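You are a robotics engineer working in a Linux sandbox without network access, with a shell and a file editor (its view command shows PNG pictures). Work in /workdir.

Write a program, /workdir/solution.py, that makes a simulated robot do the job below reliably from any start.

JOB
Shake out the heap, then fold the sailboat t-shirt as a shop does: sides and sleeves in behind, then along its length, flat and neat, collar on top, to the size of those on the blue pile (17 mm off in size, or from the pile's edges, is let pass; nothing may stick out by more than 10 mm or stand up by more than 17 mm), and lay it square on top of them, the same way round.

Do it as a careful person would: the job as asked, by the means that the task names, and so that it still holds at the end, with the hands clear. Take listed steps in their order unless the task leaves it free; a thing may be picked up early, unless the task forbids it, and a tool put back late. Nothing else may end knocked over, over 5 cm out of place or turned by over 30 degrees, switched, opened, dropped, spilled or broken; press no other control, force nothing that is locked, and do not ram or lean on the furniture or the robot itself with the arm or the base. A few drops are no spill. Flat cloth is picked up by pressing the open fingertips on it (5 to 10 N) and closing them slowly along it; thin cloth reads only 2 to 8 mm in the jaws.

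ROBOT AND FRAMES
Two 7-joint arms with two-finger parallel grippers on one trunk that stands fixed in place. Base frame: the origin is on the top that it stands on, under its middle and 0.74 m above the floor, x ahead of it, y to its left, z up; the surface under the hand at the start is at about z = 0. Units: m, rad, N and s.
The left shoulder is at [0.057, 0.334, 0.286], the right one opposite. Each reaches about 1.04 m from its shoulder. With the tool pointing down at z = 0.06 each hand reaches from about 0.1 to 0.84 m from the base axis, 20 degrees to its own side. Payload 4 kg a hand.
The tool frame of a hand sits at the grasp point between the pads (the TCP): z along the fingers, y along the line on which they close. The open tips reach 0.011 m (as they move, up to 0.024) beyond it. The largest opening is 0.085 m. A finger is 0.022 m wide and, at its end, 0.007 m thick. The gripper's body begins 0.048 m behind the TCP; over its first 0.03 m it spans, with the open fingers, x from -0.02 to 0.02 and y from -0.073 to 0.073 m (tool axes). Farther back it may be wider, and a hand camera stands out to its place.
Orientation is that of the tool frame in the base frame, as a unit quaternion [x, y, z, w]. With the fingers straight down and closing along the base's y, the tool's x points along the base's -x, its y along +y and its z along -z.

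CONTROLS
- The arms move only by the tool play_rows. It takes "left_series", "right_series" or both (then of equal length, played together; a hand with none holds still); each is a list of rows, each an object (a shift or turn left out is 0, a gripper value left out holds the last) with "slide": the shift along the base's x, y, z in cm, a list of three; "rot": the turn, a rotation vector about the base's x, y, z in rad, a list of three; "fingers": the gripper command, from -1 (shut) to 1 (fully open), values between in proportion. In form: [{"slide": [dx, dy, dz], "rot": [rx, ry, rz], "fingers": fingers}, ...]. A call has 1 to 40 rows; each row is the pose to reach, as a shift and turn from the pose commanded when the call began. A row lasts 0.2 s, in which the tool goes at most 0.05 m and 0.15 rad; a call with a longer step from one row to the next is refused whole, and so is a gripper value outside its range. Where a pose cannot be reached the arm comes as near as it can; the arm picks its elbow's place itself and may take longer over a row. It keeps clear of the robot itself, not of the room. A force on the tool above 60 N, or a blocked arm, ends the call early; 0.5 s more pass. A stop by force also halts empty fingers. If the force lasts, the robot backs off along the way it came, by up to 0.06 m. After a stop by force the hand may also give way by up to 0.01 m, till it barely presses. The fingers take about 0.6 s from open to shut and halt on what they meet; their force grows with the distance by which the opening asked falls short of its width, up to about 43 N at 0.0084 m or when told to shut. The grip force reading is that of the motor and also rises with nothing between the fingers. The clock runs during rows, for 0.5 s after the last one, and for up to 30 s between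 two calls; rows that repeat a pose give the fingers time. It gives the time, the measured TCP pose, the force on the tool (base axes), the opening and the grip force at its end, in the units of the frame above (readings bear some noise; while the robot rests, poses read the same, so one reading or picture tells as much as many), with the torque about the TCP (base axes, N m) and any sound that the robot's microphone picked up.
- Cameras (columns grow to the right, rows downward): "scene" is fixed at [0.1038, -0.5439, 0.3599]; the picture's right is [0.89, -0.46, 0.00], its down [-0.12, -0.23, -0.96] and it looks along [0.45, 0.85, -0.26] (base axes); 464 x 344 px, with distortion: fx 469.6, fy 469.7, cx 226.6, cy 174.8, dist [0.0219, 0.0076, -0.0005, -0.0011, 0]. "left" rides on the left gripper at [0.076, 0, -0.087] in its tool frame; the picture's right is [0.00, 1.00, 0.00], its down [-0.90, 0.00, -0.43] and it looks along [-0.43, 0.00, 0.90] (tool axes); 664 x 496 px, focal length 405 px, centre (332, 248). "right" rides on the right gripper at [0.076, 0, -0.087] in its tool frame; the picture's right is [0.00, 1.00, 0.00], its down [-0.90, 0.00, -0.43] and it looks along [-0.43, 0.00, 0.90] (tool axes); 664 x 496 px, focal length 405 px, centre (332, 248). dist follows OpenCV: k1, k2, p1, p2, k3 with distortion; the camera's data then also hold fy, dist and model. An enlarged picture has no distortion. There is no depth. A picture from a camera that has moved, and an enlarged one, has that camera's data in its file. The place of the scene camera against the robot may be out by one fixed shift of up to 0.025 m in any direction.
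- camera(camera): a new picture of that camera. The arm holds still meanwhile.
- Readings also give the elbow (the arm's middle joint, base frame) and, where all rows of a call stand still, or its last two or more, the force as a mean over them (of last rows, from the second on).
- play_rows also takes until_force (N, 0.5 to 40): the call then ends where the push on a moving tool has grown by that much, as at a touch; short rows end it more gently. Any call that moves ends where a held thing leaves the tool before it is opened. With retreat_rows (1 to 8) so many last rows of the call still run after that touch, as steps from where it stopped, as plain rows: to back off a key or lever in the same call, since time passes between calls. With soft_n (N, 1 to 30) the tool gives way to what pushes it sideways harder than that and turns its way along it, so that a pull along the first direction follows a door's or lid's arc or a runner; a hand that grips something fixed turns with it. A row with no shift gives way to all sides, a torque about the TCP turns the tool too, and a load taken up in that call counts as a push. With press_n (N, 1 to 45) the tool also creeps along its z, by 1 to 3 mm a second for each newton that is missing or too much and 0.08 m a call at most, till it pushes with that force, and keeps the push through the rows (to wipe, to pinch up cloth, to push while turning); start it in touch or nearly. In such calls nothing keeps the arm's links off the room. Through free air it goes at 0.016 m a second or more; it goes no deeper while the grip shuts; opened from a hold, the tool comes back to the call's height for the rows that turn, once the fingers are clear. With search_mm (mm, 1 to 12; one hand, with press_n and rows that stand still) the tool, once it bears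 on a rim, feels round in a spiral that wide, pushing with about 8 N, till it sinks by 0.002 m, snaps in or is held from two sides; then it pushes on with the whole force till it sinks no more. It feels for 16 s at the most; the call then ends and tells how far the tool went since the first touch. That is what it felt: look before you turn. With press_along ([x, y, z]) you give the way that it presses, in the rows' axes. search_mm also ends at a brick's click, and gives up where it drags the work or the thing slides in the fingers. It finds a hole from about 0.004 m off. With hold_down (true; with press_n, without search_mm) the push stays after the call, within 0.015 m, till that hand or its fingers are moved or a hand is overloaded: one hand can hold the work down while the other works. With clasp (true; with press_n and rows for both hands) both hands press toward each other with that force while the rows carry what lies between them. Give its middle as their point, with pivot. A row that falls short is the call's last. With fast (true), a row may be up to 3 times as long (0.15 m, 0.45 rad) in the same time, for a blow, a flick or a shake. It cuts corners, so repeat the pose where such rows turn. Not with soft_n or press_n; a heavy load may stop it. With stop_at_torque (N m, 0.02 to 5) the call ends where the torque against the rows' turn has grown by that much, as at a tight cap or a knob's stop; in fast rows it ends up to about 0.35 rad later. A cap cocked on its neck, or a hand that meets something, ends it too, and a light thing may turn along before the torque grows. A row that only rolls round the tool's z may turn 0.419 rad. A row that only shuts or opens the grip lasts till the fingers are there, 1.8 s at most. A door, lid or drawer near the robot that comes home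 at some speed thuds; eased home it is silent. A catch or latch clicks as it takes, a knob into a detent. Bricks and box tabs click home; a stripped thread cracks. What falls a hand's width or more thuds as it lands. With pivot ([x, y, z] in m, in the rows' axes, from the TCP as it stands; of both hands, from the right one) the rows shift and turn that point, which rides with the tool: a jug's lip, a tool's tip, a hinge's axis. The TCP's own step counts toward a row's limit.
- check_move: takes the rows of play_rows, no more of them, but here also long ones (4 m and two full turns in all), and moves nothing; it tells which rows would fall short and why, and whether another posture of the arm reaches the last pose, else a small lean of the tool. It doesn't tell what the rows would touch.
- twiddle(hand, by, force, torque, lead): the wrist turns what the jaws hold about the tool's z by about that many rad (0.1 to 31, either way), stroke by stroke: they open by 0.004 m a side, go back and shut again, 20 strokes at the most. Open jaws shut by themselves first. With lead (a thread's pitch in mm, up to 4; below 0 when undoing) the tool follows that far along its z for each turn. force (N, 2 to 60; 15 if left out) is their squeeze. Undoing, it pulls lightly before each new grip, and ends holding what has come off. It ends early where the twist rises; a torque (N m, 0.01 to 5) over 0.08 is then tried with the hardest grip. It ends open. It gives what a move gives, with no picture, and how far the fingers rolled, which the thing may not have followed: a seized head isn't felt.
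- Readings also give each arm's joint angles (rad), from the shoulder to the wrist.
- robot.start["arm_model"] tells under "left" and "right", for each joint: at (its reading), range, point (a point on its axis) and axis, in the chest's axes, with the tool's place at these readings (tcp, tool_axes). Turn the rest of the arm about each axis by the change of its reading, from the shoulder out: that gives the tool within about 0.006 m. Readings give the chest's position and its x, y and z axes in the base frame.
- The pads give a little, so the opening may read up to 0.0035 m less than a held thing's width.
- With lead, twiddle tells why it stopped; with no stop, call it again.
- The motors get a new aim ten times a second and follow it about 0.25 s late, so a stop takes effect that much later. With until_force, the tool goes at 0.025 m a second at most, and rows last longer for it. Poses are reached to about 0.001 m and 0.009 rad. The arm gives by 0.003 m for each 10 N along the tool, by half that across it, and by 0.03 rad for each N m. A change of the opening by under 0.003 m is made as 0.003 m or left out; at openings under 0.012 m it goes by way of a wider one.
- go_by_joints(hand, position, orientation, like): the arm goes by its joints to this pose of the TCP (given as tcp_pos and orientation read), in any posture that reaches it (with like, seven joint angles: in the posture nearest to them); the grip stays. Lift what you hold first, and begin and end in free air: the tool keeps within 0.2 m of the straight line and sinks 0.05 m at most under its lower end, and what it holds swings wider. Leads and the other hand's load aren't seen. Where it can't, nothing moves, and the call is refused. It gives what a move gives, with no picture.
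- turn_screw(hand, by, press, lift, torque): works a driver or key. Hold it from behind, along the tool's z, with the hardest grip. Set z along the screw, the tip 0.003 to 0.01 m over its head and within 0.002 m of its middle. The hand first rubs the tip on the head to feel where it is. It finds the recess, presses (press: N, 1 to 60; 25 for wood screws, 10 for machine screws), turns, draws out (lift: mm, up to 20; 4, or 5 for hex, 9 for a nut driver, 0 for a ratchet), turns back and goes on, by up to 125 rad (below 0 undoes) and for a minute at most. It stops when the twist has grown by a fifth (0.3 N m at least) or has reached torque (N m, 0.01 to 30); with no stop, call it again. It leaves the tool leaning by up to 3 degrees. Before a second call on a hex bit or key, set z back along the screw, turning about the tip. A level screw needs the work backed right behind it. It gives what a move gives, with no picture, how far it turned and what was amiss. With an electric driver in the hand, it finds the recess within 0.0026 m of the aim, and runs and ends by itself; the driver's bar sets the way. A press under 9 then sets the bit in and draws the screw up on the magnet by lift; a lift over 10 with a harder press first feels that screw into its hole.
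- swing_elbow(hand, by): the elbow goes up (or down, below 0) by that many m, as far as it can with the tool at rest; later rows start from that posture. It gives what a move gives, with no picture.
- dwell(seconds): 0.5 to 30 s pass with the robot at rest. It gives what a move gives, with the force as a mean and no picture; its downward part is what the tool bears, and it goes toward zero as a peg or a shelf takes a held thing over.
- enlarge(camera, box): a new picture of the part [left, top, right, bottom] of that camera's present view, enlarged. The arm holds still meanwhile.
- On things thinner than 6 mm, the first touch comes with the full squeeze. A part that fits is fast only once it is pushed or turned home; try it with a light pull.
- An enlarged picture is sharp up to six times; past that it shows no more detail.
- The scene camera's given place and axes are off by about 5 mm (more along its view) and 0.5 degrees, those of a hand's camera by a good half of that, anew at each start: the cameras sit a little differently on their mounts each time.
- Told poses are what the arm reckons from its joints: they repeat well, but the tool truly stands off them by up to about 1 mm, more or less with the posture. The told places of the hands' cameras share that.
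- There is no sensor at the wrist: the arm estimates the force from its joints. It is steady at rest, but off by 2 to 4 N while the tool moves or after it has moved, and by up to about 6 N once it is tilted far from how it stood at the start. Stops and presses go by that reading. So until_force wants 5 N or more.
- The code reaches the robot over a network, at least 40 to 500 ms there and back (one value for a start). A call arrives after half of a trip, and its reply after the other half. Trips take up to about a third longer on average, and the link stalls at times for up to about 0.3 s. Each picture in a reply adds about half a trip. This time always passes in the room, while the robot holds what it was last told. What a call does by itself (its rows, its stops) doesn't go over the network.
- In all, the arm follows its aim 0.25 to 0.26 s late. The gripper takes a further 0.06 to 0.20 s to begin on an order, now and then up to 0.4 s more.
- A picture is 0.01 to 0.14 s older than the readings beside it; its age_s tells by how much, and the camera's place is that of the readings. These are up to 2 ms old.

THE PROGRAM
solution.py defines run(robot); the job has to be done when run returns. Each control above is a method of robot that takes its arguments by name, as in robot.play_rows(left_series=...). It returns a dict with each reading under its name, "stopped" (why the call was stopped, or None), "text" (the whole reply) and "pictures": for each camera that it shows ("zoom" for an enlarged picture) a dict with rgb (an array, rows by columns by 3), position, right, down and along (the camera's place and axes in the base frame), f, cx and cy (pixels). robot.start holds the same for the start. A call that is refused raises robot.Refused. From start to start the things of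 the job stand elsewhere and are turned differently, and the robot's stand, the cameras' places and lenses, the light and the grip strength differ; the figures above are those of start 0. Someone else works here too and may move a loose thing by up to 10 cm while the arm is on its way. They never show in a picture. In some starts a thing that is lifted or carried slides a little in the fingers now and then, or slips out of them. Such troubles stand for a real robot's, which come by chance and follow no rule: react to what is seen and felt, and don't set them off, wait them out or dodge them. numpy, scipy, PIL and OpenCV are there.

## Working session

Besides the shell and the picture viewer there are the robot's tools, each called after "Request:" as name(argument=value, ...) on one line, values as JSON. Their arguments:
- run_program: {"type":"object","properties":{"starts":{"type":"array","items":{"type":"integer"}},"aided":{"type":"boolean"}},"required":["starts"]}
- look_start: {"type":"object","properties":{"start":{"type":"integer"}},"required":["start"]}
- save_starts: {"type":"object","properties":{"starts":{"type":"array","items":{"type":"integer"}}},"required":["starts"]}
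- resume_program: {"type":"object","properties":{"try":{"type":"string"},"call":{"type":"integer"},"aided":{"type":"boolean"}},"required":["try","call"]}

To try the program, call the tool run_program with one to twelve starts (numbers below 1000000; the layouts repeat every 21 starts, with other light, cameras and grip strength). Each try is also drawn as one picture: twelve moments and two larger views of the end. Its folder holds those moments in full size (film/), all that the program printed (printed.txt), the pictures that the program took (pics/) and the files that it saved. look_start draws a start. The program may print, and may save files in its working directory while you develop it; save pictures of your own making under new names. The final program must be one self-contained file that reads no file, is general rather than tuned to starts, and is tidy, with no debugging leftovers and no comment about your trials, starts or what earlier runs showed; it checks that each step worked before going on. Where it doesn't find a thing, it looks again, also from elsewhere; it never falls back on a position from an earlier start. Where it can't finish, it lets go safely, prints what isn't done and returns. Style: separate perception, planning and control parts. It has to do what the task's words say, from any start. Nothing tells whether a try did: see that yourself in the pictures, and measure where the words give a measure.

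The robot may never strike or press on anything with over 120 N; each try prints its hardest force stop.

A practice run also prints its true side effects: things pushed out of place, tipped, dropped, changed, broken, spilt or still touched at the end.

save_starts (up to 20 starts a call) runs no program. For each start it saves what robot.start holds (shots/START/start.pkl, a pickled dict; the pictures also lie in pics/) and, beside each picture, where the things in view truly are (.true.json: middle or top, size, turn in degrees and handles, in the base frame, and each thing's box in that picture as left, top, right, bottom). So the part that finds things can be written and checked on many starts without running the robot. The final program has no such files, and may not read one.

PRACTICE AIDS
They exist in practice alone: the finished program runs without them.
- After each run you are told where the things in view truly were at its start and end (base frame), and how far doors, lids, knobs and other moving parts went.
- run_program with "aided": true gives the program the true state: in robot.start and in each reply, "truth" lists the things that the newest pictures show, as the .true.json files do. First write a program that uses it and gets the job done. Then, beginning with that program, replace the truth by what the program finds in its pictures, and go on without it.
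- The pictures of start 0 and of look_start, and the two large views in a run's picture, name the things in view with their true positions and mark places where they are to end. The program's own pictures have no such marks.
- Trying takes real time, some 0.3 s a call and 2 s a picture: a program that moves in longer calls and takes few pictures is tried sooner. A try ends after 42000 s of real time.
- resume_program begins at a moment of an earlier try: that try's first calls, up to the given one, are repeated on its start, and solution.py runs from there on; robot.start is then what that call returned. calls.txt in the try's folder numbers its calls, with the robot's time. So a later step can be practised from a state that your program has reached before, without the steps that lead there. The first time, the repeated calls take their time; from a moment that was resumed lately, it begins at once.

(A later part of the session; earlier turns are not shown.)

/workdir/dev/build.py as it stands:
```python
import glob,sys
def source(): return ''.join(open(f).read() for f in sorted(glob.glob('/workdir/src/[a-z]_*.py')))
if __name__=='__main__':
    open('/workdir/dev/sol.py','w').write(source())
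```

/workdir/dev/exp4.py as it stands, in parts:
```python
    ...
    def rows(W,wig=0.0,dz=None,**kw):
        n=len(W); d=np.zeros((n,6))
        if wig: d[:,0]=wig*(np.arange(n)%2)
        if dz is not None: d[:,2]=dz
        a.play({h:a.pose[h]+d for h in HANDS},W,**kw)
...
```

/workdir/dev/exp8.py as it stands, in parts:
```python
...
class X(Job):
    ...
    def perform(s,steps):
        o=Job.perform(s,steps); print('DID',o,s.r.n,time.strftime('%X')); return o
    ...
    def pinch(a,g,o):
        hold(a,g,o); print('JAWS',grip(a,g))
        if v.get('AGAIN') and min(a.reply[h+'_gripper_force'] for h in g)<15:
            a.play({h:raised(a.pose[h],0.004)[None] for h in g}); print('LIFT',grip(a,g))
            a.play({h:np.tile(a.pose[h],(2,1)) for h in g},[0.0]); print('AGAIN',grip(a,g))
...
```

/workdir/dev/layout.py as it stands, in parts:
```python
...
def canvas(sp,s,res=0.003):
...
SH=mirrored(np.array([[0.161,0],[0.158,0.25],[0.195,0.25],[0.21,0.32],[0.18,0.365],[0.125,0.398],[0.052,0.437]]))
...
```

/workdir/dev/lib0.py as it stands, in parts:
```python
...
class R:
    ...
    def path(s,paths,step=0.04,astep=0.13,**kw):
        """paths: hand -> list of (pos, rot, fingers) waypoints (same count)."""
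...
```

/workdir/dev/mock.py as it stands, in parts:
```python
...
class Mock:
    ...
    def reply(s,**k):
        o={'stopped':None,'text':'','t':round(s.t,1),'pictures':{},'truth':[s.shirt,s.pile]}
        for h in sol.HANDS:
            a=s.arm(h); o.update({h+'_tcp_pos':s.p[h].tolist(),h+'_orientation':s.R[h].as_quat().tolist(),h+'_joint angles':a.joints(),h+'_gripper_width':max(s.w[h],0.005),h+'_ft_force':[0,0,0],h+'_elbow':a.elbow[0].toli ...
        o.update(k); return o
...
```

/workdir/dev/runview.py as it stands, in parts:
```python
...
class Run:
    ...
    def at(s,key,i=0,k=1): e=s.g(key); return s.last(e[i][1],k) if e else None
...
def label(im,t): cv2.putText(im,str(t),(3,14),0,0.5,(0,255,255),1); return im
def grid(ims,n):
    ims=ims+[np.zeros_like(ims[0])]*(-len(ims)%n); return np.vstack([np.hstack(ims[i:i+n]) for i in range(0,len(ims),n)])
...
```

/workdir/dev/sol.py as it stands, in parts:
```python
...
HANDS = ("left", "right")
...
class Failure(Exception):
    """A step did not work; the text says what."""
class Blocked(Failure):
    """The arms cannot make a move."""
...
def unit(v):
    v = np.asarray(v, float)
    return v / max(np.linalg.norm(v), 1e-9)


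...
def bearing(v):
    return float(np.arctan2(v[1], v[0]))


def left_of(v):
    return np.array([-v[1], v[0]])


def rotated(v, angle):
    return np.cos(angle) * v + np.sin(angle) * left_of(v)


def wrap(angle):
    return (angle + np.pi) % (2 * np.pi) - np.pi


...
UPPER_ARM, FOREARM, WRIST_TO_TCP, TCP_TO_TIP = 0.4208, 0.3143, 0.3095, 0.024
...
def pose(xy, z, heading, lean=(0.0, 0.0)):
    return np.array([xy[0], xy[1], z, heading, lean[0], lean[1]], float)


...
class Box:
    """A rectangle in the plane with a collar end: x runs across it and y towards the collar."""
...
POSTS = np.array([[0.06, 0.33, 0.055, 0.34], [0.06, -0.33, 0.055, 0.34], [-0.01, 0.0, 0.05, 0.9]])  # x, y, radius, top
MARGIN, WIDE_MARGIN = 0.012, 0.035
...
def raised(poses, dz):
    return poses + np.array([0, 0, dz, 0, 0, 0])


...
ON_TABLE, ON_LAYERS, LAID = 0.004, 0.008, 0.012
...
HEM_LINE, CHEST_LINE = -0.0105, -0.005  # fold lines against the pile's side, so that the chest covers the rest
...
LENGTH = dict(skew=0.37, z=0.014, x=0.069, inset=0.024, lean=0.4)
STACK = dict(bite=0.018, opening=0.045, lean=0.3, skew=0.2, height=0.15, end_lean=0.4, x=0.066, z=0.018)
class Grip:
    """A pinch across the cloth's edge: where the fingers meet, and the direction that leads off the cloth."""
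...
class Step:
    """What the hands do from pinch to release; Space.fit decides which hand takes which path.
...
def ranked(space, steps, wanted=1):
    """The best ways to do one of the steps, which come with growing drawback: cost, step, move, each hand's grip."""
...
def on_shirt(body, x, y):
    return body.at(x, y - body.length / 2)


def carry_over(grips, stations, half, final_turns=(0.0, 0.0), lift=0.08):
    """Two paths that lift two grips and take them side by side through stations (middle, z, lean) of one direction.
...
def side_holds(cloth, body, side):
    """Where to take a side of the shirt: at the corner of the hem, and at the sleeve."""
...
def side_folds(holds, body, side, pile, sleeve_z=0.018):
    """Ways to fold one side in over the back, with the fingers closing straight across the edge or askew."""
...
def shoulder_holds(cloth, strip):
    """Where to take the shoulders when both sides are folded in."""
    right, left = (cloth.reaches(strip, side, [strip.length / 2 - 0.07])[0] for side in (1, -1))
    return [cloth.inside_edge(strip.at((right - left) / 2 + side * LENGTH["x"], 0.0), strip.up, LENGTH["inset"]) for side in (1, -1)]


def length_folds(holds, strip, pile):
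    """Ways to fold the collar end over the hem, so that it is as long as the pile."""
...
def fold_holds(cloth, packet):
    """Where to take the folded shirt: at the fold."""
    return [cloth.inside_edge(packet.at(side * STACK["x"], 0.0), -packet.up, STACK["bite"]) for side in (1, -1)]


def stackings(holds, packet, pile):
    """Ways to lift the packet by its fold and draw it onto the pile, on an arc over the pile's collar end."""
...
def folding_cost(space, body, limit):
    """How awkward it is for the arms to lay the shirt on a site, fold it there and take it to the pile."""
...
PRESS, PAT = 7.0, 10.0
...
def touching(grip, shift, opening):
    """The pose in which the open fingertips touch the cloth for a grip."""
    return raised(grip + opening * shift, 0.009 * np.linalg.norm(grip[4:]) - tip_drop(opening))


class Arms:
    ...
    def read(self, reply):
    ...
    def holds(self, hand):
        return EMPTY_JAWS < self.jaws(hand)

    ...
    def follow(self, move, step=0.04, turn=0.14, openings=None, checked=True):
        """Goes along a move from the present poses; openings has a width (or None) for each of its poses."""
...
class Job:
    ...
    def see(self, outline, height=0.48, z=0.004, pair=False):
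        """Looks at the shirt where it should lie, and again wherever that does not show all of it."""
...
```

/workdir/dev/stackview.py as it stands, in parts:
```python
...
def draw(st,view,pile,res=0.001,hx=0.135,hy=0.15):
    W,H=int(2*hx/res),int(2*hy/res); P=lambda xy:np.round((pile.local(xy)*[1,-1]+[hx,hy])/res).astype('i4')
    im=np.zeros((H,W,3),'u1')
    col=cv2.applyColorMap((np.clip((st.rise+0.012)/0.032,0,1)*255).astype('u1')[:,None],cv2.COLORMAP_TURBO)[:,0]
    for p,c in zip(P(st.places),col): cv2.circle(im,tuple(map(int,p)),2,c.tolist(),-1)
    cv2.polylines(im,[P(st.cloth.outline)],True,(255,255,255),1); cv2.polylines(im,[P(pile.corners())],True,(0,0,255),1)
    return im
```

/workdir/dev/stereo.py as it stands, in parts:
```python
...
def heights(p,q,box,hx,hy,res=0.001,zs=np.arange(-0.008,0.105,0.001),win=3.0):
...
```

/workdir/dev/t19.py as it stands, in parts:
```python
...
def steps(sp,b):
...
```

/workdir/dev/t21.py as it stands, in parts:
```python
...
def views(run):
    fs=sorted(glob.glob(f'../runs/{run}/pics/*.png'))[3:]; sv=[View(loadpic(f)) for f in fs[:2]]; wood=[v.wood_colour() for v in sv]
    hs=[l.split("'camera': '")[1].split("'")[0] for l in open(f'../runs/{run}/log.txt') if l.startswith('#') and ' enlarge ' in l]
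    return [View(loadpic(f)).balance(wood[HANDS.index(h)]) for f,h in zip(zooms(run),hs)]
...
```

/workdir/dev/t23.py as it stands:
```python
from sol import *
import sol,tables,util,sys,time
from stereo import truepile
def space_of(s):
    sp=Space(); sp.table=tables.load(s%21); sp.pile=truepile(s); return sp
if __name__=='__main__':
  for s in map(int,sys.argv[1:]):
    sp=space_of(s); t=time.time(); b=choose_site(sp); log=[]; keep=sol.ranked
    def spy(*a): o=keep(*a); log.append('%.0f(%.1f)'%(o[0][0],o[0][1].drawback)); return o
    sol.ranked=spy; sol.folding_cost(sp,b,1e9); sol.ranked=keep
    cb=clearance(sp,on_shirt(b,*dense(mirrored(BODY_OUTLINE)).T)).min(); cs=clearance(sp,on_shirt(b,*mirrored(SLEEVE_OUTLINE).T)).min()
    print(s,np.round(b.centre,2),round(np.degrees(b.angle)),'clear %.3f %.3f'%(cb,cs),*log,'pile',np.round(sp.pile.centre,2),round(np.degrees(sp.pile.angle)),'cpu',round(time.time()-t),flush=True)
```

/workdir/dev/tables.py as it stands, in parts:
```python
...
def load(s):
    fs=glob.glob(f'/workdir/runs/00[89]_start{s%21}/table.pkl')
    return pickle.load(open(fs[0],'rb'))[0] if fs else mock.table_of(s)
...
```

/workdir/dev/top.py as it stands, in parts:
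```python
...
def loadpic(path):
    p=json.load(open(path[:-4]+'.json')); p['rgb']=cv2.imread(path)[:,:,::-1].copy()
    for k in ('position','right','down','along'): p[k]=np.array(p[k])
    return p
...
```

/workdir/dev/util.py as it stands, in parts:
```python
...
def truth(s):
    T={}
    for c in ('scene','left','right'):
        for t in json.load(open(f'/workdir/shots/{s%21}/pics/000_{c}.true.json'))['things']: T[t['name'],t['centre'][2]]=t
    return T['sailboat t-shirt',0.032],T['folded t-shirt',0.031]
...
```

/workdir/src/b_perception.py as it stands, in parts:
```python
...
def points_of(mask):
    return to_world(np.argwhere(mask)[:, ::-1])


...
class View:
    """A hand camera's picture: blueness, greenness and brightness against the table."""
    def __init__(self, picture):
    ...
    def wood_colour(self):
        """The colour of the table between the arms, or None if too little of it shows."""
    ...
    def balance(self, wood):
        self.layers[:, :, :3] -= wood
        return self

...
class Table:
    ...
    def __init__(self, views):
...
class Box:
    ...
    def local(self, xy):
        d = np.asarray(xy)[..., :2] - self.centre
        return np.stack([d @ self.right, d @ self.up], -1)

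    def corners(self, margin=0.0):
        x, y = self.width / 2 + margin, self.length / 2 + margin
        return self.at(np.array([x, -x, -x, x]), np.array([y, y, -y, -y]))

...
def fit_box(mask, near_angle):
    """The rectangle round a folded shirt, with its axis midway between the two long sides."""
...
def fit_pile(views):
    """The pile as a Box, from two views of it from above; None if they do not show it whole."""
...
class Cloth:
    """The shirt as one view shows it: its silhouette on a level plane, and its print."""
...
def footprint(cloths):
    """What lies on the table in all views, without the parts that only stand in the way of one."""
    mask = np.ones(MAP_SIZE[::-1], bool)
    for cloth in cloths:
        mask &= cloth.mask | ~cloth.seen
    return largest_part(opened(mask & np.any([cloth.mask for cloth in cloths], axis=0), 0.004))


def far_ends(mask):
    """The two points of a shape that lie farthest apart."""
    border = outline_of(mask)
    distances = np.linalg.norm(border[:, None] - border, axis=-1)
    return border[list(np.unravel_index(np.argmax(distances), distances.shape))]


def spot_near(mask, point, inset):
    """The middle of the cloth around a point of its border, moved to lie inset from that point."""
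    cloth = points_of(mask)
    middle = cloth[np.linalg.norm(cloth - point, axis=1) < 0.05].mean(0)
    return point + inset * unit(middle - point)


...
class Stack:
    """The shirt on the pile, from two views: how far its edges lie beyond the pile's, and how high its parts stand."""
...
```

View /workdir/view/a.png

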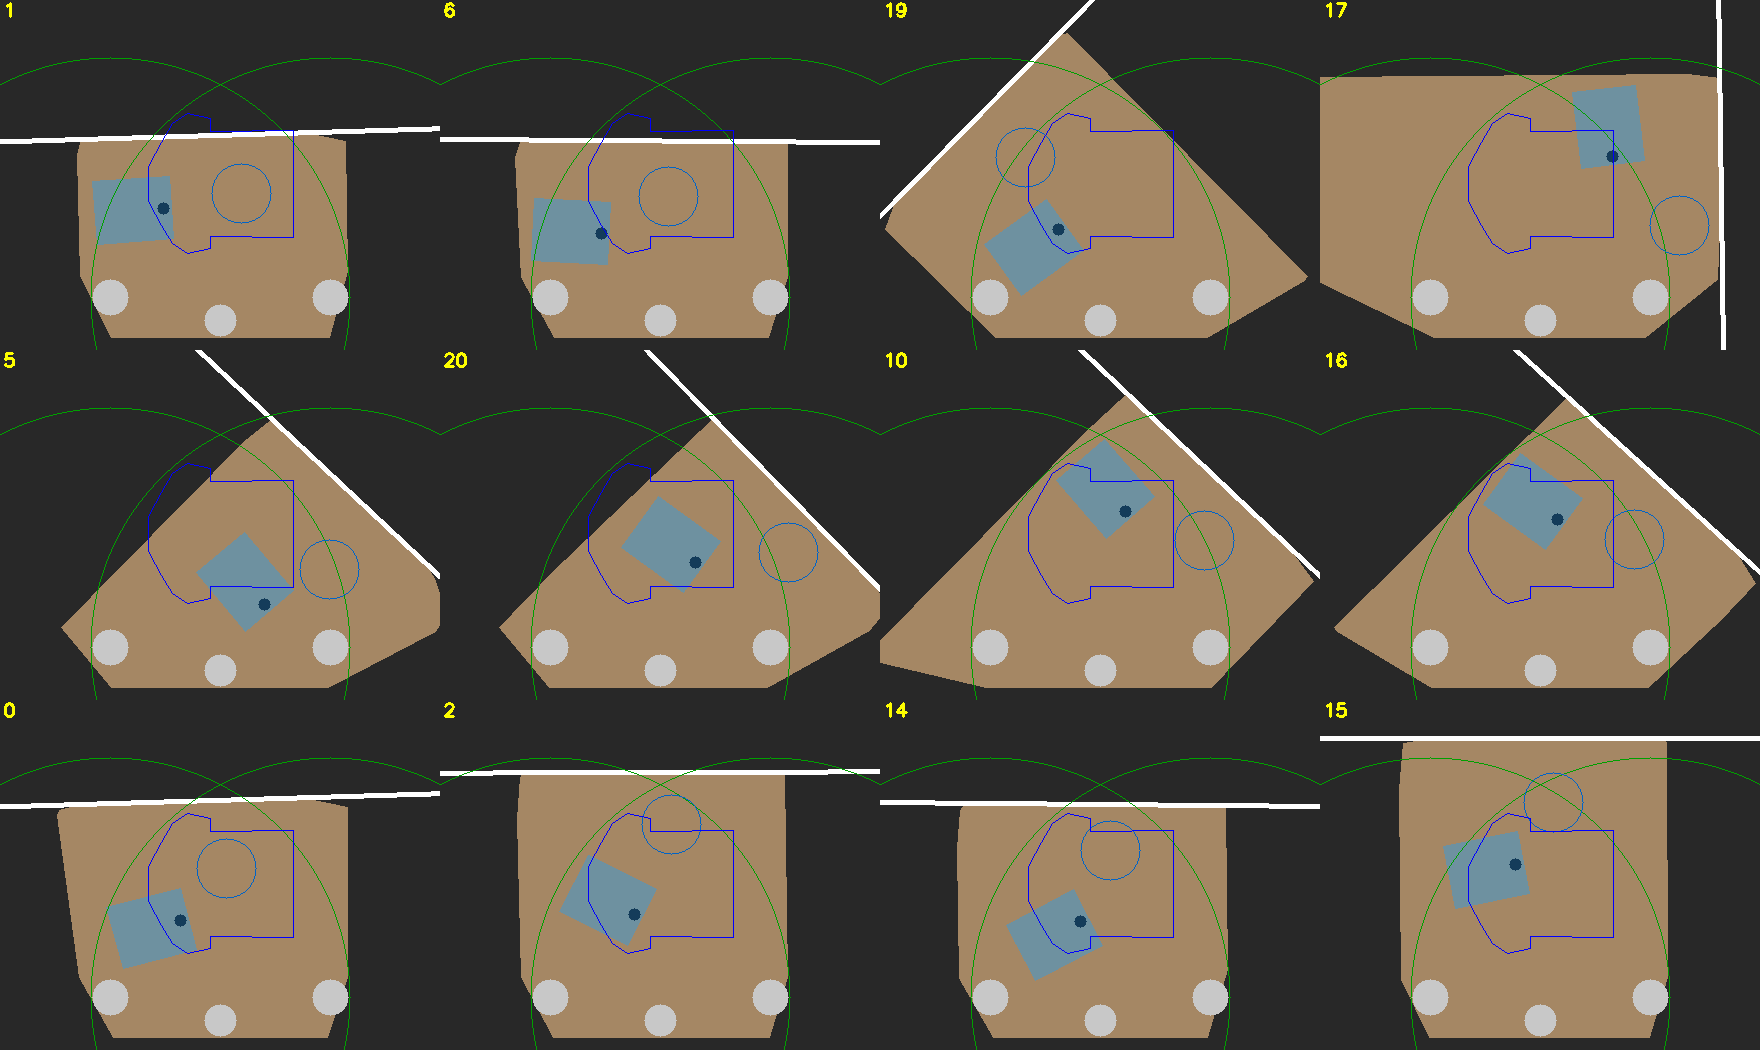

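```bash
cd /workdir/dev && cat stackview.py | cut -c1-240; cat stereo.py | cut -c1-200 | head -30
```

```text
from sol import *
def draw(st,view,pile,res=0.001,hx=0.135,hy=0.15):
    W,H=int(2*hx/res),int(2*hy/res); P=lambda xy:np.round((pile.local(xy)*[1,-1]+[hx,hy])/res).astype('i4')
    im=np.zeros((H,W,3),'u1')
    col=cv2.applyColorMap((np.clip((st.rise+0.012)/0.032,0,1)*255).astype('u1')[:,None],cv2.COLORMAP_TURBO)[:,0]
    for p,c in zip(P(st.places),col): cv2.circle(im,tuple(map(int,p)),2,c.tolist(),-1)
    cv2.polylines(im,[P(st.cloth.outline)],True,(255,255,255),1); cv2.polylines(im,[P(pile.corners())],True,(0,0,255),1)
    return im
"""Plane-sweep height maps in a box frame (collar up)."""
import numpy as np,cv2,glob,re
from top import loadpic
from sol import Box
def warp(p,img,box,hx,hy,res,z):
    o=np.r_[box.at(-hx,hy),z]; M=np.column_stack([np.r_[box.right*res,0],np.r_[-box.up*res,0],o-p['position']])
    K=np.array([[p['f'],0,p['cx']],[0,p['f'],p['cy']],[0,0,1]]); A=np.array([p['right'],p['down'],p['along']])
    return cv2.warpPerspective(img,K@A@M,(int(2*hx/res),int(2*hy/res)),flags=cv2.INTER_LINEAR|cv2.WARP_INVERSE_MAP)
def heights(p,q,box,hx,hy,res=0.001,zs=np.arange(-0.008,0.105,0.001),win=3.0):
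    g=[]
    for k in(p,q):
        a=np.log(k['rgb'].astype('f4').mean(2)+5); a=cv2.GaussianBlur(a,(0,0),0.8)-cv2.GaussianBlur(a,(0,0),5); g.append(a/np.sqrt(cv2.GaussianBlur(a*a,(0,0),5)+2e-5))
    B=lambda a:cv2.GaussianBlur(a,(0,0),win); S=[]
    for z in zs:
        a,b=(warp(k,i,box,hx,hy,res,z) for k,i in zip((p,q),g)); S.append(B(a*b)/np.sqrt(B(a*a)*B(b*b)+1e-4))
    S=np.array(S); k=S.argmax(0); top=S.max(0)
    # highest good peak wins (things above hide what is below)
    h=zs[k].astype('f4'); h=cv2.medianBlur(h,5)
    col=np.zeros(h.shape+(3,),'u1')
    for n,z in enumerate(zs):
        m=np.abs(h-z)<5e-4
        if m.any(): col[m]=warp(p,p['rgb'],box,hx,hy,res,z)[m]
    return h,top,col
def show(h,top,col,lo,hi,marks=None):
    c=cv2.applyColorMap((np.clip((h-lo)/(hi-lo),0,1)*255).astype('u1'),cv2.COLORMAP_TURBO); c[top<0.45]=0
    col=col[:,:,::-1].copy()
    for im in(c,col):
        for m in marks or []: cv2.rectangle(im,m[:2],m[2:],(255,255,255),1)
    return np.vstack([col,c])
def zooms(run): return sorted(glob.glob(f'../runs/{run}/pics/*zoom.png'))
```

```bash
cd /workdir/dev && cat > v2.py <<'E'
import sys
from runview import *
import stackview,tables
def views_of(r,key,i):
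    fs=sorted(glob.glob(r.dir+'/pics/*.png'),key=lambda f:int(os.path.basename(f).split('_')[0])); fs=[f for f in fs if int(os.path.basename(f).split('_')[0])>0]
    wood={h:View(loadpic(next(f for f in fs if f.endswith(h+'.png')))).wood_colour() for h in HANDS}
    n=r.g(key)[i][1]; hand=[re.search(r"'camera': '(\w+)'",l).group(1) for l in r.L if l.startswith('#') and ' enlarge ' in l and int(l.split()[0][1:])<=n][-1]
    return [View(loadpic(f)).balance(wood[hand]) for f in r.at(key,i,2)]
if __name__=='__main__':
    b=sys.argv[1]; R=[Run(f'{b}_start{s}') for s in sys.argv[2:]]; ims=[]
    for i in (0,-1):
        for r in R:
            v=views_of(r,'STACK',i); st=Stack(v,tables.load(r.start%21),r.pile); ims.append(label(stackview.draw(st,v[0],r.pile),f'{r.start} {st.top:.3f} {st.rise.max():.3f}'))
    cv2.imwrite('/workdir/view/a.png',grid(ims,len(R)))
E
python v2.py 016 256 259 263 254
```

```text
(no output)
```

View /workdir/view/a.png

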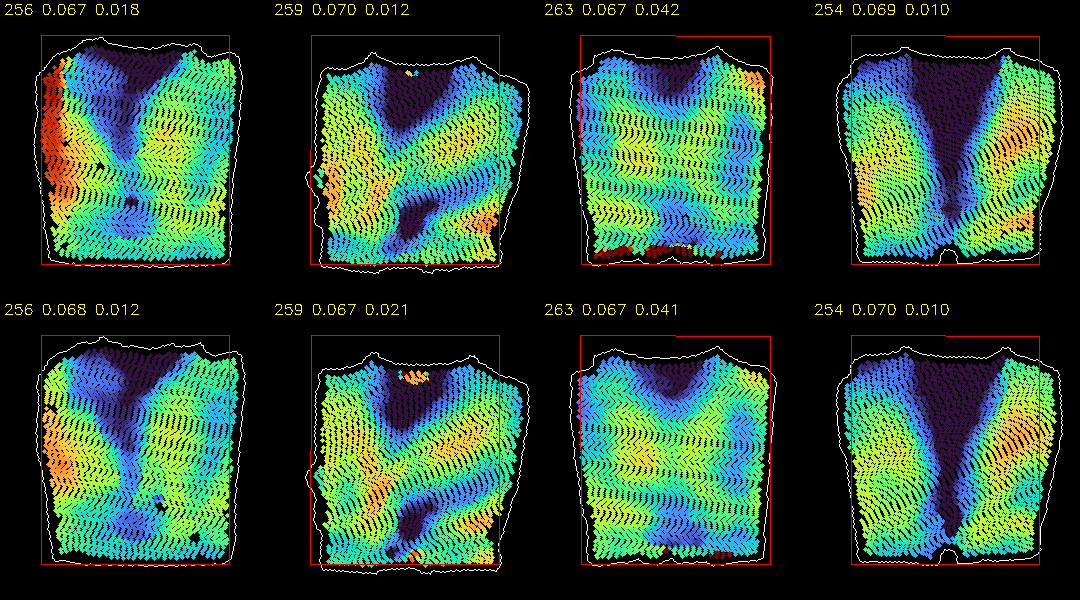

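```bash
cd /workdir && cat > dev/ed.py <<'E'
def sub(name,*pairs):
    p=f'/workdir/src/{name}.py'; s=open(p).read()
    for a,b in zip(pairs[::2],pairs[1::2]):
        assert s.count(a)==1,(name,s.count(a),a[:80]); s=s.replace(a,b)
    open(p,'w').write(s)
E
cd dev && python - <<'E'
from ed import sub
sub('a_base','''    [0, 0, 0.005, 0.022], [0, 0.035, -0.05, 0.028], [0, -0.035, -0.05, 0.028],
''','''    [0, 0, 0.005, 0.022], [0, 0.04, -0.008, 0.016], [0, -0.04, -0.008, 0.016],
    [0, 0.035, -0.05, 0.028], [0, -0.035, -0.05, 0.028],
''','[0, 0, -WRIST_TO_TCP, 0.055]])','[0, 0, -WRIST_TO_TCP, 0.06]])',
'''class Missed(Failure):
    """The cloth was not caught or not where it had been seen; it lies much as before."""


''','')
sub('c_space','(centres[:, 1:n, 2] - radii[1:n]).min(1) + 0.01]','(centres[:, 3:n, 2] - radii[3:n]).min(1) + 0.01]')
sub('b_perception','''    return np.where(np.max(matches, axis=0) > 0.6, heights[np.argmax(matches, axis=0)], np.nan)''',
'''    best, found = np.max(matches, axis=0), heights[np.argmax(matches, axis=0)]
    rival = np.where(np.abs(heights[:, None] - found) > 0.008, matches, 0.0).max(0)
    return np.where((best > 0.6) & (best > rival + 0.12), found, np.nan)''',
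'Cloth(views[0], table, pile, pile.height + 0.012)','Cloth(views[0], table, pile, pile.height + 0.017)')
sub('d_plan','ON_TABLE, ON_LAYERS, LAID = 0.004, 0.008, 0.012','ON_TABLE, LAID = 0.004, 0.012',
'HEM_LINE, CHEST_LINE = -0.0105, -0.005','HEM_LINE, CHEST_LINE = -0.0105, -0.009',
'FALLS_SHORT = 0.038','FALLS_SHORT = 0.058',
'LENGTH = dict(skew=0.37, z=0.014, x=0.069, inset=0.024, lean=0.4)','LENGTH = dict(skew=0.37, z=0.014, x=0.069, inset=0.024, lean=0.4, start_lean=0.1, opening=0.04)',
'height=0.15, end_lean=0.4, x=0.066, z=0.018)','height=0.14, end_lean=0.4, x=0.066, z=0.018, beyond=0.009)',
'''    def __init__(self, place, outward, z=ON_TABLE, lean=0.0):
        self.place, self.outward = place, outward
        self.pose = pose(place, z, bearing(outward) + np.pi / 2, lean * outward)''',
'''    def __init__(self, place, outward, lean=0.0):
        self.place, self.outward = place, outward
        self.pose = pose(place, ON_TABLE, bearing(outward) + np.pi / 2, lean * outward)''',
'''def lay_down(grips, half, end, direction, drop, opening):''','''def lay_down(grips, half, end, direction, drop, opening, skews=(0.0, 0.0)):''',
'''    return Step(grips, carry_over(grips, stations, half), opening, 0.045, shake=8)''',
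'''    return Step(grips, carry_over(grips, stations, half, skews), opening, 0.045, shake=8, drawback=3 * np.abs(skews).sum())''',
'def hem_lay(corners, print_way, site):','def hem_lay(corners, print_way, site, skews=(0.0, 0.0)):',
'''    grips = [Grip(corner, left_of(side * across)) for corner, side in zip(corners, (1, -1))]
    return lay_down(grips, 0.153, on_shirt(site, 0.0, 0.026), -site.up, 0.44, 0.04)''',
'''    grips = [Grip(corner, rotated(left_of(across), skew)) for corner, skew in zip(corners, skews)]
    return lay_down(grips, 0.153, on_shirt(site, 0.0, 0.026), -site.up, 0.44, 0.04, skews)''',
'''rotated(strip.up, -side * skew), ON_LAYERS)''','''rotated(strip.up, -side * skew), LENGTH["start_lean"])''',
'''zip(grips, ends)], 0.04, 0.03,''','''zip(grips, ends)], LENGTH["opening"], 0.03,''',
'''    far = (pile.length + packet.length) / 2 - STACK["bite"] + 0.012
''','''    ends = pile.at(*(packet.local(np.array(holds)) - [0.0, STACK["beyond"]]).T)
    far = (brink - ends.mean(0)) @ pile.up
''',
'side * skew), ON_LAYERS, lean * STACK["lean"])','side * skew), lean * STACK["lean"])',
'''        yield Step(grips, paths, STACK["opening"]''','''        for path, end in zip(paths, ends):
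            path[2:, :2] += np.outer(np.minimum(np.arange(1, len(path) - 1) / 7, 1), end - path[-1, :2])
        yield Step(grips, paths, STACK["opening"]''',
'''def heap_grips(mask):
    """Grips on the two far ends of a heap, where the sleeves tend to lie; first the slimmer end."""
    cloth = points_of(mask)
    ends = sorted(far_ends(mask), key=lambda end: np.sum(np.linalg.norm(cloth - end, axis=1) < 0.05))
    return [Grip(spot_near(mask, end, 0.018), left_of(unit(ends[1] - ends[0]))) for end in ends]
''','''def heap_grips(space, mask):
    """Grips on the two far ends of a heap, where the sleeves tend to lie; first the slimmer end."""
    cloth = points_of(mask)
    ends = sorted(far_ends(mask), key=lambda end: np.sum(np.linalg.norm(cloth - end, axis=1) < 0.05))
    across, lifts = left_of(unit(ends[1] - ends[0])), []
    for skews in SKEWS:
        grips = [Grip(spot_near(mask, end, 0.018), rotated(across, skew)) for end, skew in zip(ends, skews)]
        paths = [np.array([grip.pose, raised(grip.pose, 0.08)]) for grip in grips]
        lifts.append(Step(grips, paths, 0.0, 0.0, drawback=2 * np.abs(skews).sum()))
    return ranked(space, lifts)[0][1].grips
''',
'INSET = 0.024\n','''INSET = 0.024
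SKEWS = sorted(itertools.product((0.0, 0.7, -0.7, 1.5), repeat=2), key=lambda skews: np.abs(skews).sum())
''',
'''    least, best = np.inf, None
    for cost, site in sorted(sites, key=lambda item: item[0]):
        if cost + 3 > least:
            break
        cost += folding_cost(space, site, least - cost)
        if cost < least:
            least, best = cost, site
    return best''','''    least, best = np.inf, None
    space.margin = SITE_MARGIN
    for cost, site in sorted(sites, key=lambda item: item[0]):
        if cost + 3 > least:
            break
        cost += folding_cost(space, site, least - cost)
        if cost < least:
            least, best = cost, site
    space.margin = MARGIN
    return best''')
sub('c_space','MARGIN, WIDE_MARGIN = 0.012, 0.035','MARGIN, SITE_MARGIN, WIDE_MARGIN = 0.012, 0.02, 0.035')
sub('e_control','PRESS, PAT = 7.0, 10.0','PRESS, PAT = 8.5, 10.0',
'''            turns = Rotation.from_matrix(frames @ axes.T).as_rotvec()
''','''            turns = Rotation.from_matrix(frames @ axes.T).as_rotvec()
            for before, turn in zip(turns, turns[1:]):
                if np.linalg.norm(turn - before) > np.pi:
                    turn -= 2 * np.pi * unit(turn)
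''',
'''            part = {hand: path[done:done + 40] for hand, path in rows.items()}
            count = min(40, len(places) - done)
''','''            turned_by = np.max([np.abs(path[done:done + 40, 3] - path[done, 3]) for path in rows.values()], axis=0)
            count = int(np.argmax(np.r_[turned_by > 2.5, True]))
            part = {hand: path[done:done + count] for hand, path in rows.items()}
''',
'''                short = max(np.linalg.norm(self.pose[hand][:3] - path[end - 1, :3]) for hand, path in rows.items())
                if self.reply["stopped"] or short > 0.02:
                    raise Failure(f"a move ended early ({self.reply['stopped'] or 'out of reach'})")
''','''                if self.reply["stopped"]:
                    raise Failure(f"a move ended early ({self.reply['stopped']})")
                if max(np.linalg.norm(self.pose[hand][:3] - path[end - 1, :3]) for hand, path in rows.items()) > 0.02:
                    raise Blocked("a move fell short")
''',
'''    def pinch(self, grips, opening):''','''    def pinch(self, grips, opening, press):''',
'''np.r_[opening, np.linspace(''','''np.r_[[opening] * 4, np.linspace(''',
'''        self.follow({hand: np.array([raised(p, 0.015), p]) for hand, p in touch.items()}, 0.045, checked=False)
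''','''        self.follow({hand: np.array([raised(p, 0.015), p]) for hand, p in touch.items()}, 0.045, checked=False)
''',
'widths, press_n=PRESS,','widths, press_n=press,',
'''    def shake(self, direction):''','''    def catch(self, grips, opening):
        """Pinches, and once more and harder with a hand that got nothing; tells whether all hold cloth."""
        self.pinch(grips, opening, PRESS)
        empty = {hand: grip for hand, grip in grips.items() if not self.holds(hand)}
        if empty:
            self.follow({hand: np.array([raised(self.pose[hand], 0.02), raised(touching(*grip, opening), 0.025)])
                         for hand, grip in empty.items()}, 0.012, openings=[None, opening], checked=False)
            self.pinch(empty, opening, PRESS + 3)
        return all(self.holds(hand) for hand in grips)

    def shake(self, direction):''')
sub('f_job','''        arms.pinch(pinch, step.opening)
        if not all(arms.holds(hand) for hand in move):
''','''        if not arms.catch(pinch, step.opening):
''',
'''    def shake_out(self, outline):''','''    def insist(self, steps, outline, height, z):
        """Performs one of the steps that a function plans; where the cloth is not caught, looks and plans again."""
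        for _ in range(3):
            if self.perform(steps()):
                return
            self.see(outline, height, z)
        raise Failure("the cloth could not be picked up")

    def shake_out(self, outline):''',
'heap_grips(footprint(','heap_grips(self.space, footprint(',
'''self.perform([hem_lay(corners, up if cloth.face_up else -up, self.site)])''','''self.perform(hem_lay(corners, up if cloth.face_up else -up, self.site, skews) for skews in SKEWS)''',
'''            for _ in range(3):
                if self.perform(side_folds(side_holds(self.cloth, body, side), body, side, pile, sleeve_z)):
                    break
                self.see(areas[0])
''','''            self.insist(lambda: side_folds(side_holds(self.cloth, body, side), body, side, pile, sleeve_z), areas[0], 0.48, 0.004)
''',
'''        for _ in range(3):
            if self.perform(length_folds(shoulder_holds(self.cloth, strip), strip, self.space.pile)):
                break
            strip = fit_box(self.see(strip.corners(0.04), 0.4, 0.008)[0].mask, strip.angle)
''','''        self.insist(lambda: length_folds(shoulder_holds(self.cloth, strip), strip, self.space.pile), strip.corners(0.04), 0.4, 0.008)
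''',
'''strip.at(0.0, -0.135), strip.angle, 0.27, 0.32).corners(), 0.34, 0.012)''','''strip.at(0.0, -0.15), strip.angle, 0.27, 0.32).corners(), 0.34, 0.016)''',
'''        for _ in range(3):
            if self.perform(stackings(fold_holds(self.cloth, packet), packet, self.space.pile)):
                break
            packet = fit_box(self.see(packet.corners(0.045), 0.34, 0.012)[0].mask, packet.angle)
''','''        self.insist(lambda: stackings(fold_holds(self.cloth, packet), packet, self.space.pile), packet.corners(0.045), 0.34, 0.016)
''')
E
python build.py; python v2.py 016 256 259 263 254; python - <<'E'
from v2 import *
for s in (256,259,263,254):
    r=Run(f'016_start{s}')
    for i in (0,-1):
        st=Stack(views_of(r,'STACK',i),tables.load(s%21),r.pile); print(s,len(st.places),round(st.top,3),round(st.top+st.rise.max(),3),np.round(st.overhang,3))
    for i in (0,1):
        p=fit_pile(views_of(r,'PILE',i)); print('  pile',p and round(p.height,3))
E
time (echo 0 1 2 5 6 10 14 16 17 19 20 15 | xargs -n6 -P2 python t23.py)
```

```text
256 2748 0.068 0.085 [ 0.012  0.006 -0.002  0.   ]
256 2782 0.068 0.08 [ 0.014  0.004 -0.002 -0.   ]
  pile 0.039
  pile 0.042
259 2672 0.07 0.082 [ 0.028  0.005 -0.016  0.007]
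259 2673 0.068 0.077 [ 0.027  0.005 -0.016  0.007]
  pile 0.042
  pile 0.041
263 2547 0.067 0.078 [ 0.003  0.01  -0.011 -0.001]
263 2588 0.067 0.075 [ 0.005  0.01  -0.011 -0.001]
  pile 0.041
  pile 0.039
254 2810 0.07 0.079 [ 0.022  0.012 -0.012 -0.001]
254 2836 0.07 0.08 [ 0.022  0.012 -0.012 -0.001]
  pile 0.042
  pile 0.042
0 [ 0.4  -0.14] 90 clear 0.020 0.010 3(1.8) 1(0.0) 6(0.0) 6(0.0) 2(0.0) pile [0.27 0.21] -75 cpu 24
14 [ 0.38 -0.16] 100 clear -0.026 0.037 1(0.0) 1(0.0) 7(0.0) 21(0.0) 2(0.0) pile [0.25 0.14] -62 cpu 29
1 [ 0.32 -0.11] 100 clear 0.024 -0.006 5(1.8) 33(0.0) 6(0.0) 2(0.0) 2(0.0) pile [0.32 0.26] -86 cpu 26
16 [ 0.32 -0.27] 70 clear -0.011 0.049 20(0.0) 4(1.8) 8(0.0) 36(0.0) 3(0.0) pile [0.5  0.02] 234 cpu 28
2 [ 0.43 -0.16] 10 clear 0.012 0.003 3(0.0) 2(0.0) 9(0.0) 5(0.0) 2(0.0) pile [0.35 0.16] 243 cpu 19
17 [0.42 0.14] 330 clear 0.036 0.015 1(0.0) 3(1.8) 1(0.0) 2(0.0) 2(0.0) pile [ 0.57 -0.2 ] 187 cpu 38
5 [ 0.49 -0.13] 60 clear -0.051 -0.023 36(1.8) 5(1.8) 58(0.0) 4(0.0) 5(0.0) pile [ 0.26 -0.07] 220 cpu 50
19 [ 0.42 -0.04] 40 clear 0.029 -0.036 1(0.0) 1(0.0) 5(0.0) 2(0.0) 11(2.0) pile [0.21 0.2 ] -54 cpu 30
6 [ 0.29 -0.08] 80 clear -0.005 -0.017 8(1.8) 3(0.0) 14(0.0) 14(3.0) 7(4.0) pile [0.26 0.27] 267 cpu 42
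20 [ 0.28 -0.32] 60 clear -0.050 0.004 34(3.6) 4(1.8) 77(0.0) 62(0.0) 2(0.0) pile [ 0.37 -0.03] 234 cpu 46
15 [ 0.4  -0.17] 350 clear 0.025 -0.037 0(0.0) 2(0.0) 3(0.0) 8(0.0) 4(2.0) pile [0.44 0.16] -79 cpu 27
10 [0.28 0.09] 240 clear -0.018 -0.051 2(1.8) 1(0.0) 21(0.0) 10(0.0) 6(0.0) pile [ 0.54 -0.02] 221 cpu 40
real	3m23.156s
user	6m38.364s
sys	0m1.147s
```

```bash
cd /workdir/dev && cat > v3.py <<'E'
import sys
from layout import *
from runview import grid
S={0:(0.4,-0.14,90),14:(0.38,-0.16,100),1:(0.32,-0.11,100),16:(0.32,-0.27,70),2:(0.43,-0.16,10),5:(0.49,-0.13,60),19:(0.42,-0.04,40),6:(0.29,-0.08,80),20:(0.28,-0.32,60),15:(0.4,-0.17,350),10:(0.28,0.09,240),17:(0.42,0.14,330)}
ims=[]
for s,(x,y,a) in S.items():
    sp=space_of(s); im,P=canvas(sp,s); cv2.polylines(im,[P(on_shirt(Box([x,y],np.radians(a),0.32,0.44),*SH.T))],True,(255,0,0),2); ims.append(im)
cv2.imwrite('../view/b.png',grid(ims,4))
E
python v3.py; python runview.py 016 flat 252 255 256 259 260 261 263 264 265 266 270 254
```

```text
(no output)
```

View /workdir/view/b.png

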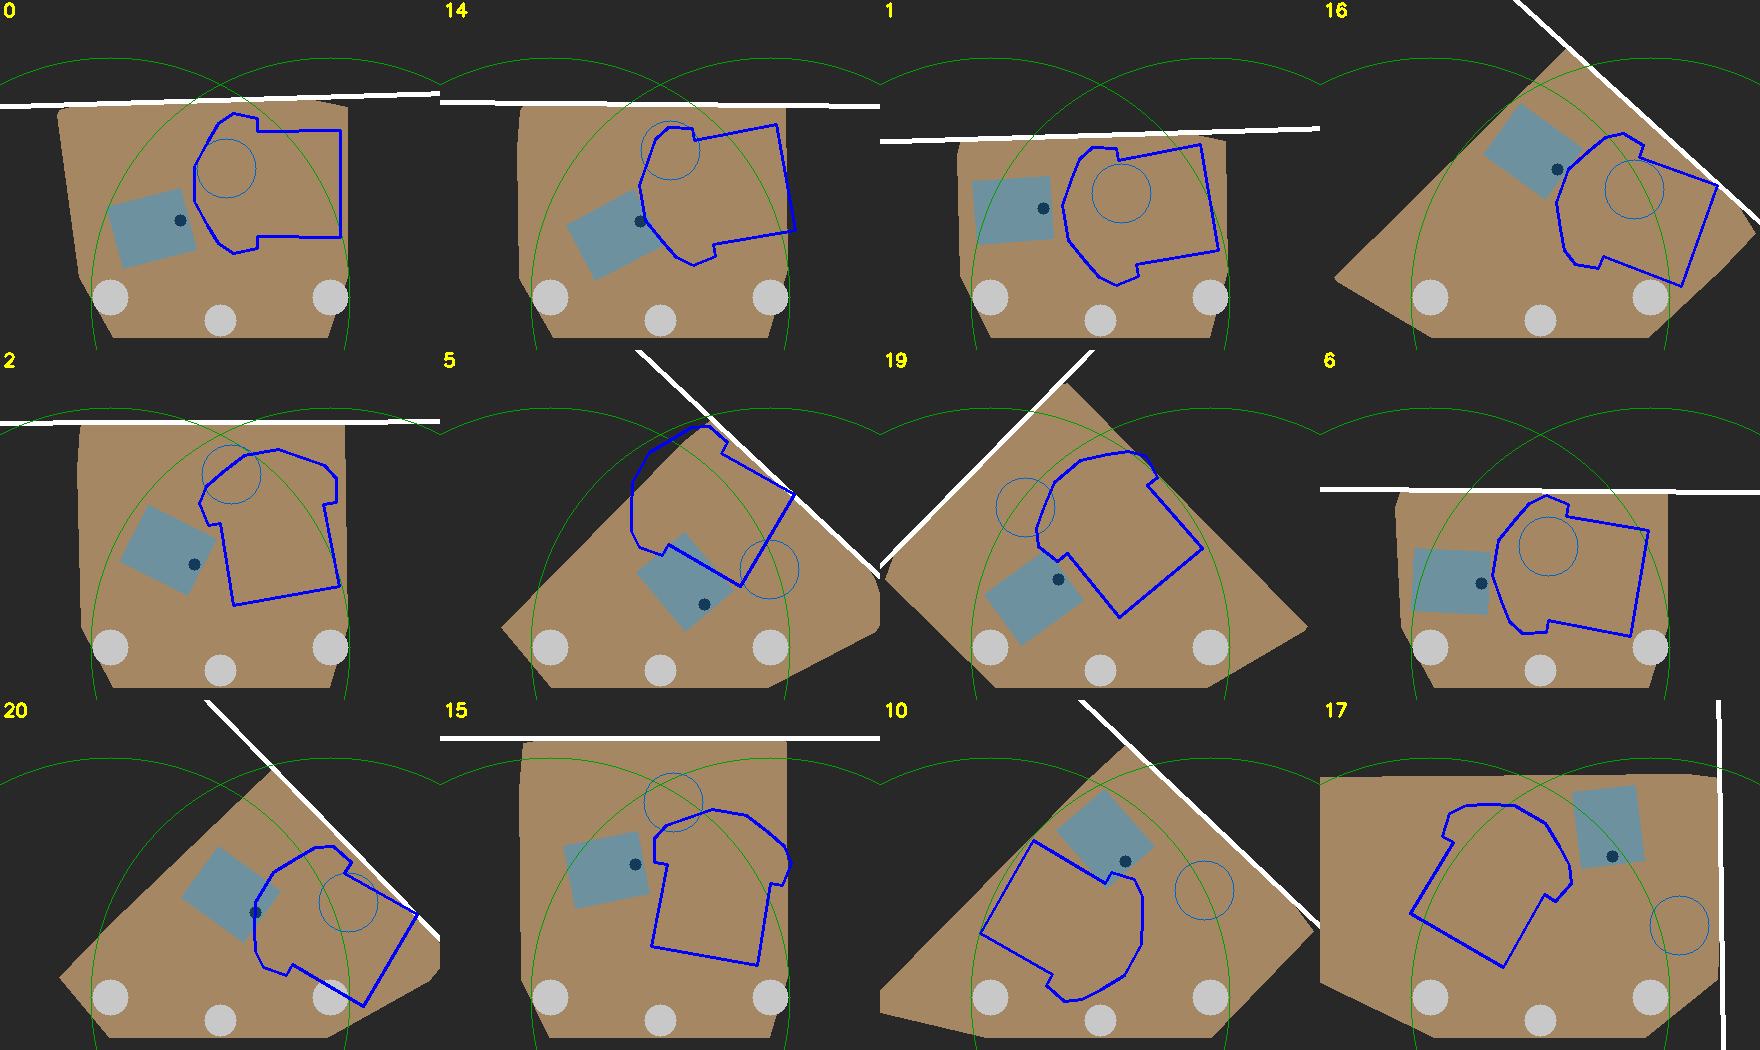

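View /workdir/view/a.png

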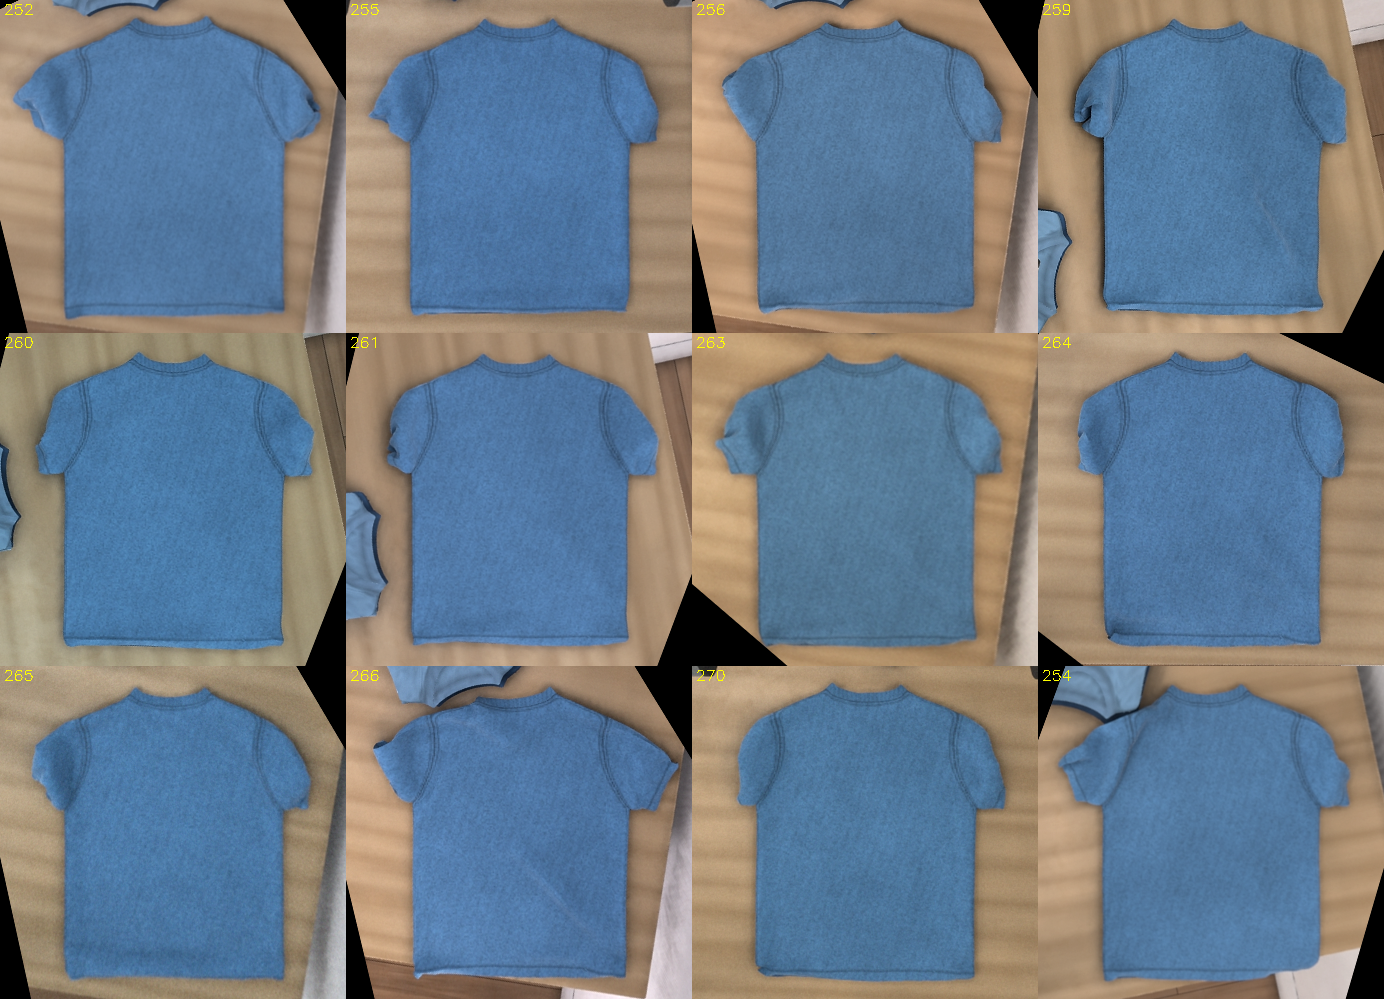

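```bash
cd /workdir/dev && python - <<'E'
from t23 import *
np.set_printoptions(precision=2,suppress=True,linewidth=200)
for s in (5,20,10,16,1,6,14):
    sp=space_of(s); w=sp.table.walls[0]; n=w[:2]; t=-left_of(n)
    near=[c for c in sp.table.corners if abs(c@n-w[2])<0.03]; u0=min(c@t for c in near)
    F=lambda p:np.c_[np.atleast_2d(p)@t-u0,w[2]-np.atleast_2d(p)@n]
    c=F(sp.pile.corners())
    print(s,'wall len',round(max(x@t for x in near)-u0,2),'pile u',c[:,0].min().round(2),c[:,0].max().round(2),'v',c[:,1].min().round(2),c[:,1].max().round(2),'ang',round(np.degrees(wrap(sp.pile.angle-bearing(t)))),'L',F(POSTS[0,:2])[0],'R',F(POSTS[1,:2])[0],'T',F(POSTS[2,:2])[0],'heap',F(np.array(util.truth(s)[0]['centre'][:2]))[0])
E
```

```text
5 wall len 0.68 pile u 0.15 0.4 v 0.3 0.52 ang -7 L [0.11 0.83] R [0.6  0.38] T [0.4  0.65] heap [0.43 0.21]
20 wall len 0.7 pile u 0.05 0.31 v 0.24 0.47 ang 10 L [0.15 0.83] R [0.61 0.36] T [0.43 0.64] heap [0.44 0.12]
10 wall len 0.79 pile u 0.02 0.27 v 0.15 0.36 ang -6 L [0.22 0.83] R [0.7  0.38] T [0.51 0.66] heap [0.47 0.16]
16 wall len 0.67 pile u 0.01 0.26 v 0.2 0.41 ang 6 L [0.2  0.83] R [0.69 0.39] T [0.49 0.66] heap [0.44 0.18]
1 wall len 0.79 pile u 0.03 0.27 v 0.12 0.32 ang 2 L [0.07 0.48] R [0.73 0.5 ] T [0.4  0.56] heap [0.47 0.18]
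6 wall len 0.8 pile u 0.03 0.27 v 0.17 0.37 ang -3 L [0.09 0.47] R [0.75 0.47] T [0.42 0.54] heap [0.44 0.17]
14 wall len 0.8 pile u 0.14 0.43 v 0.26 0.53 ang 28 L [0.09 0.58] R [0.75 0.58] T [0.43 0.65] heap [0.45 0.14]
```

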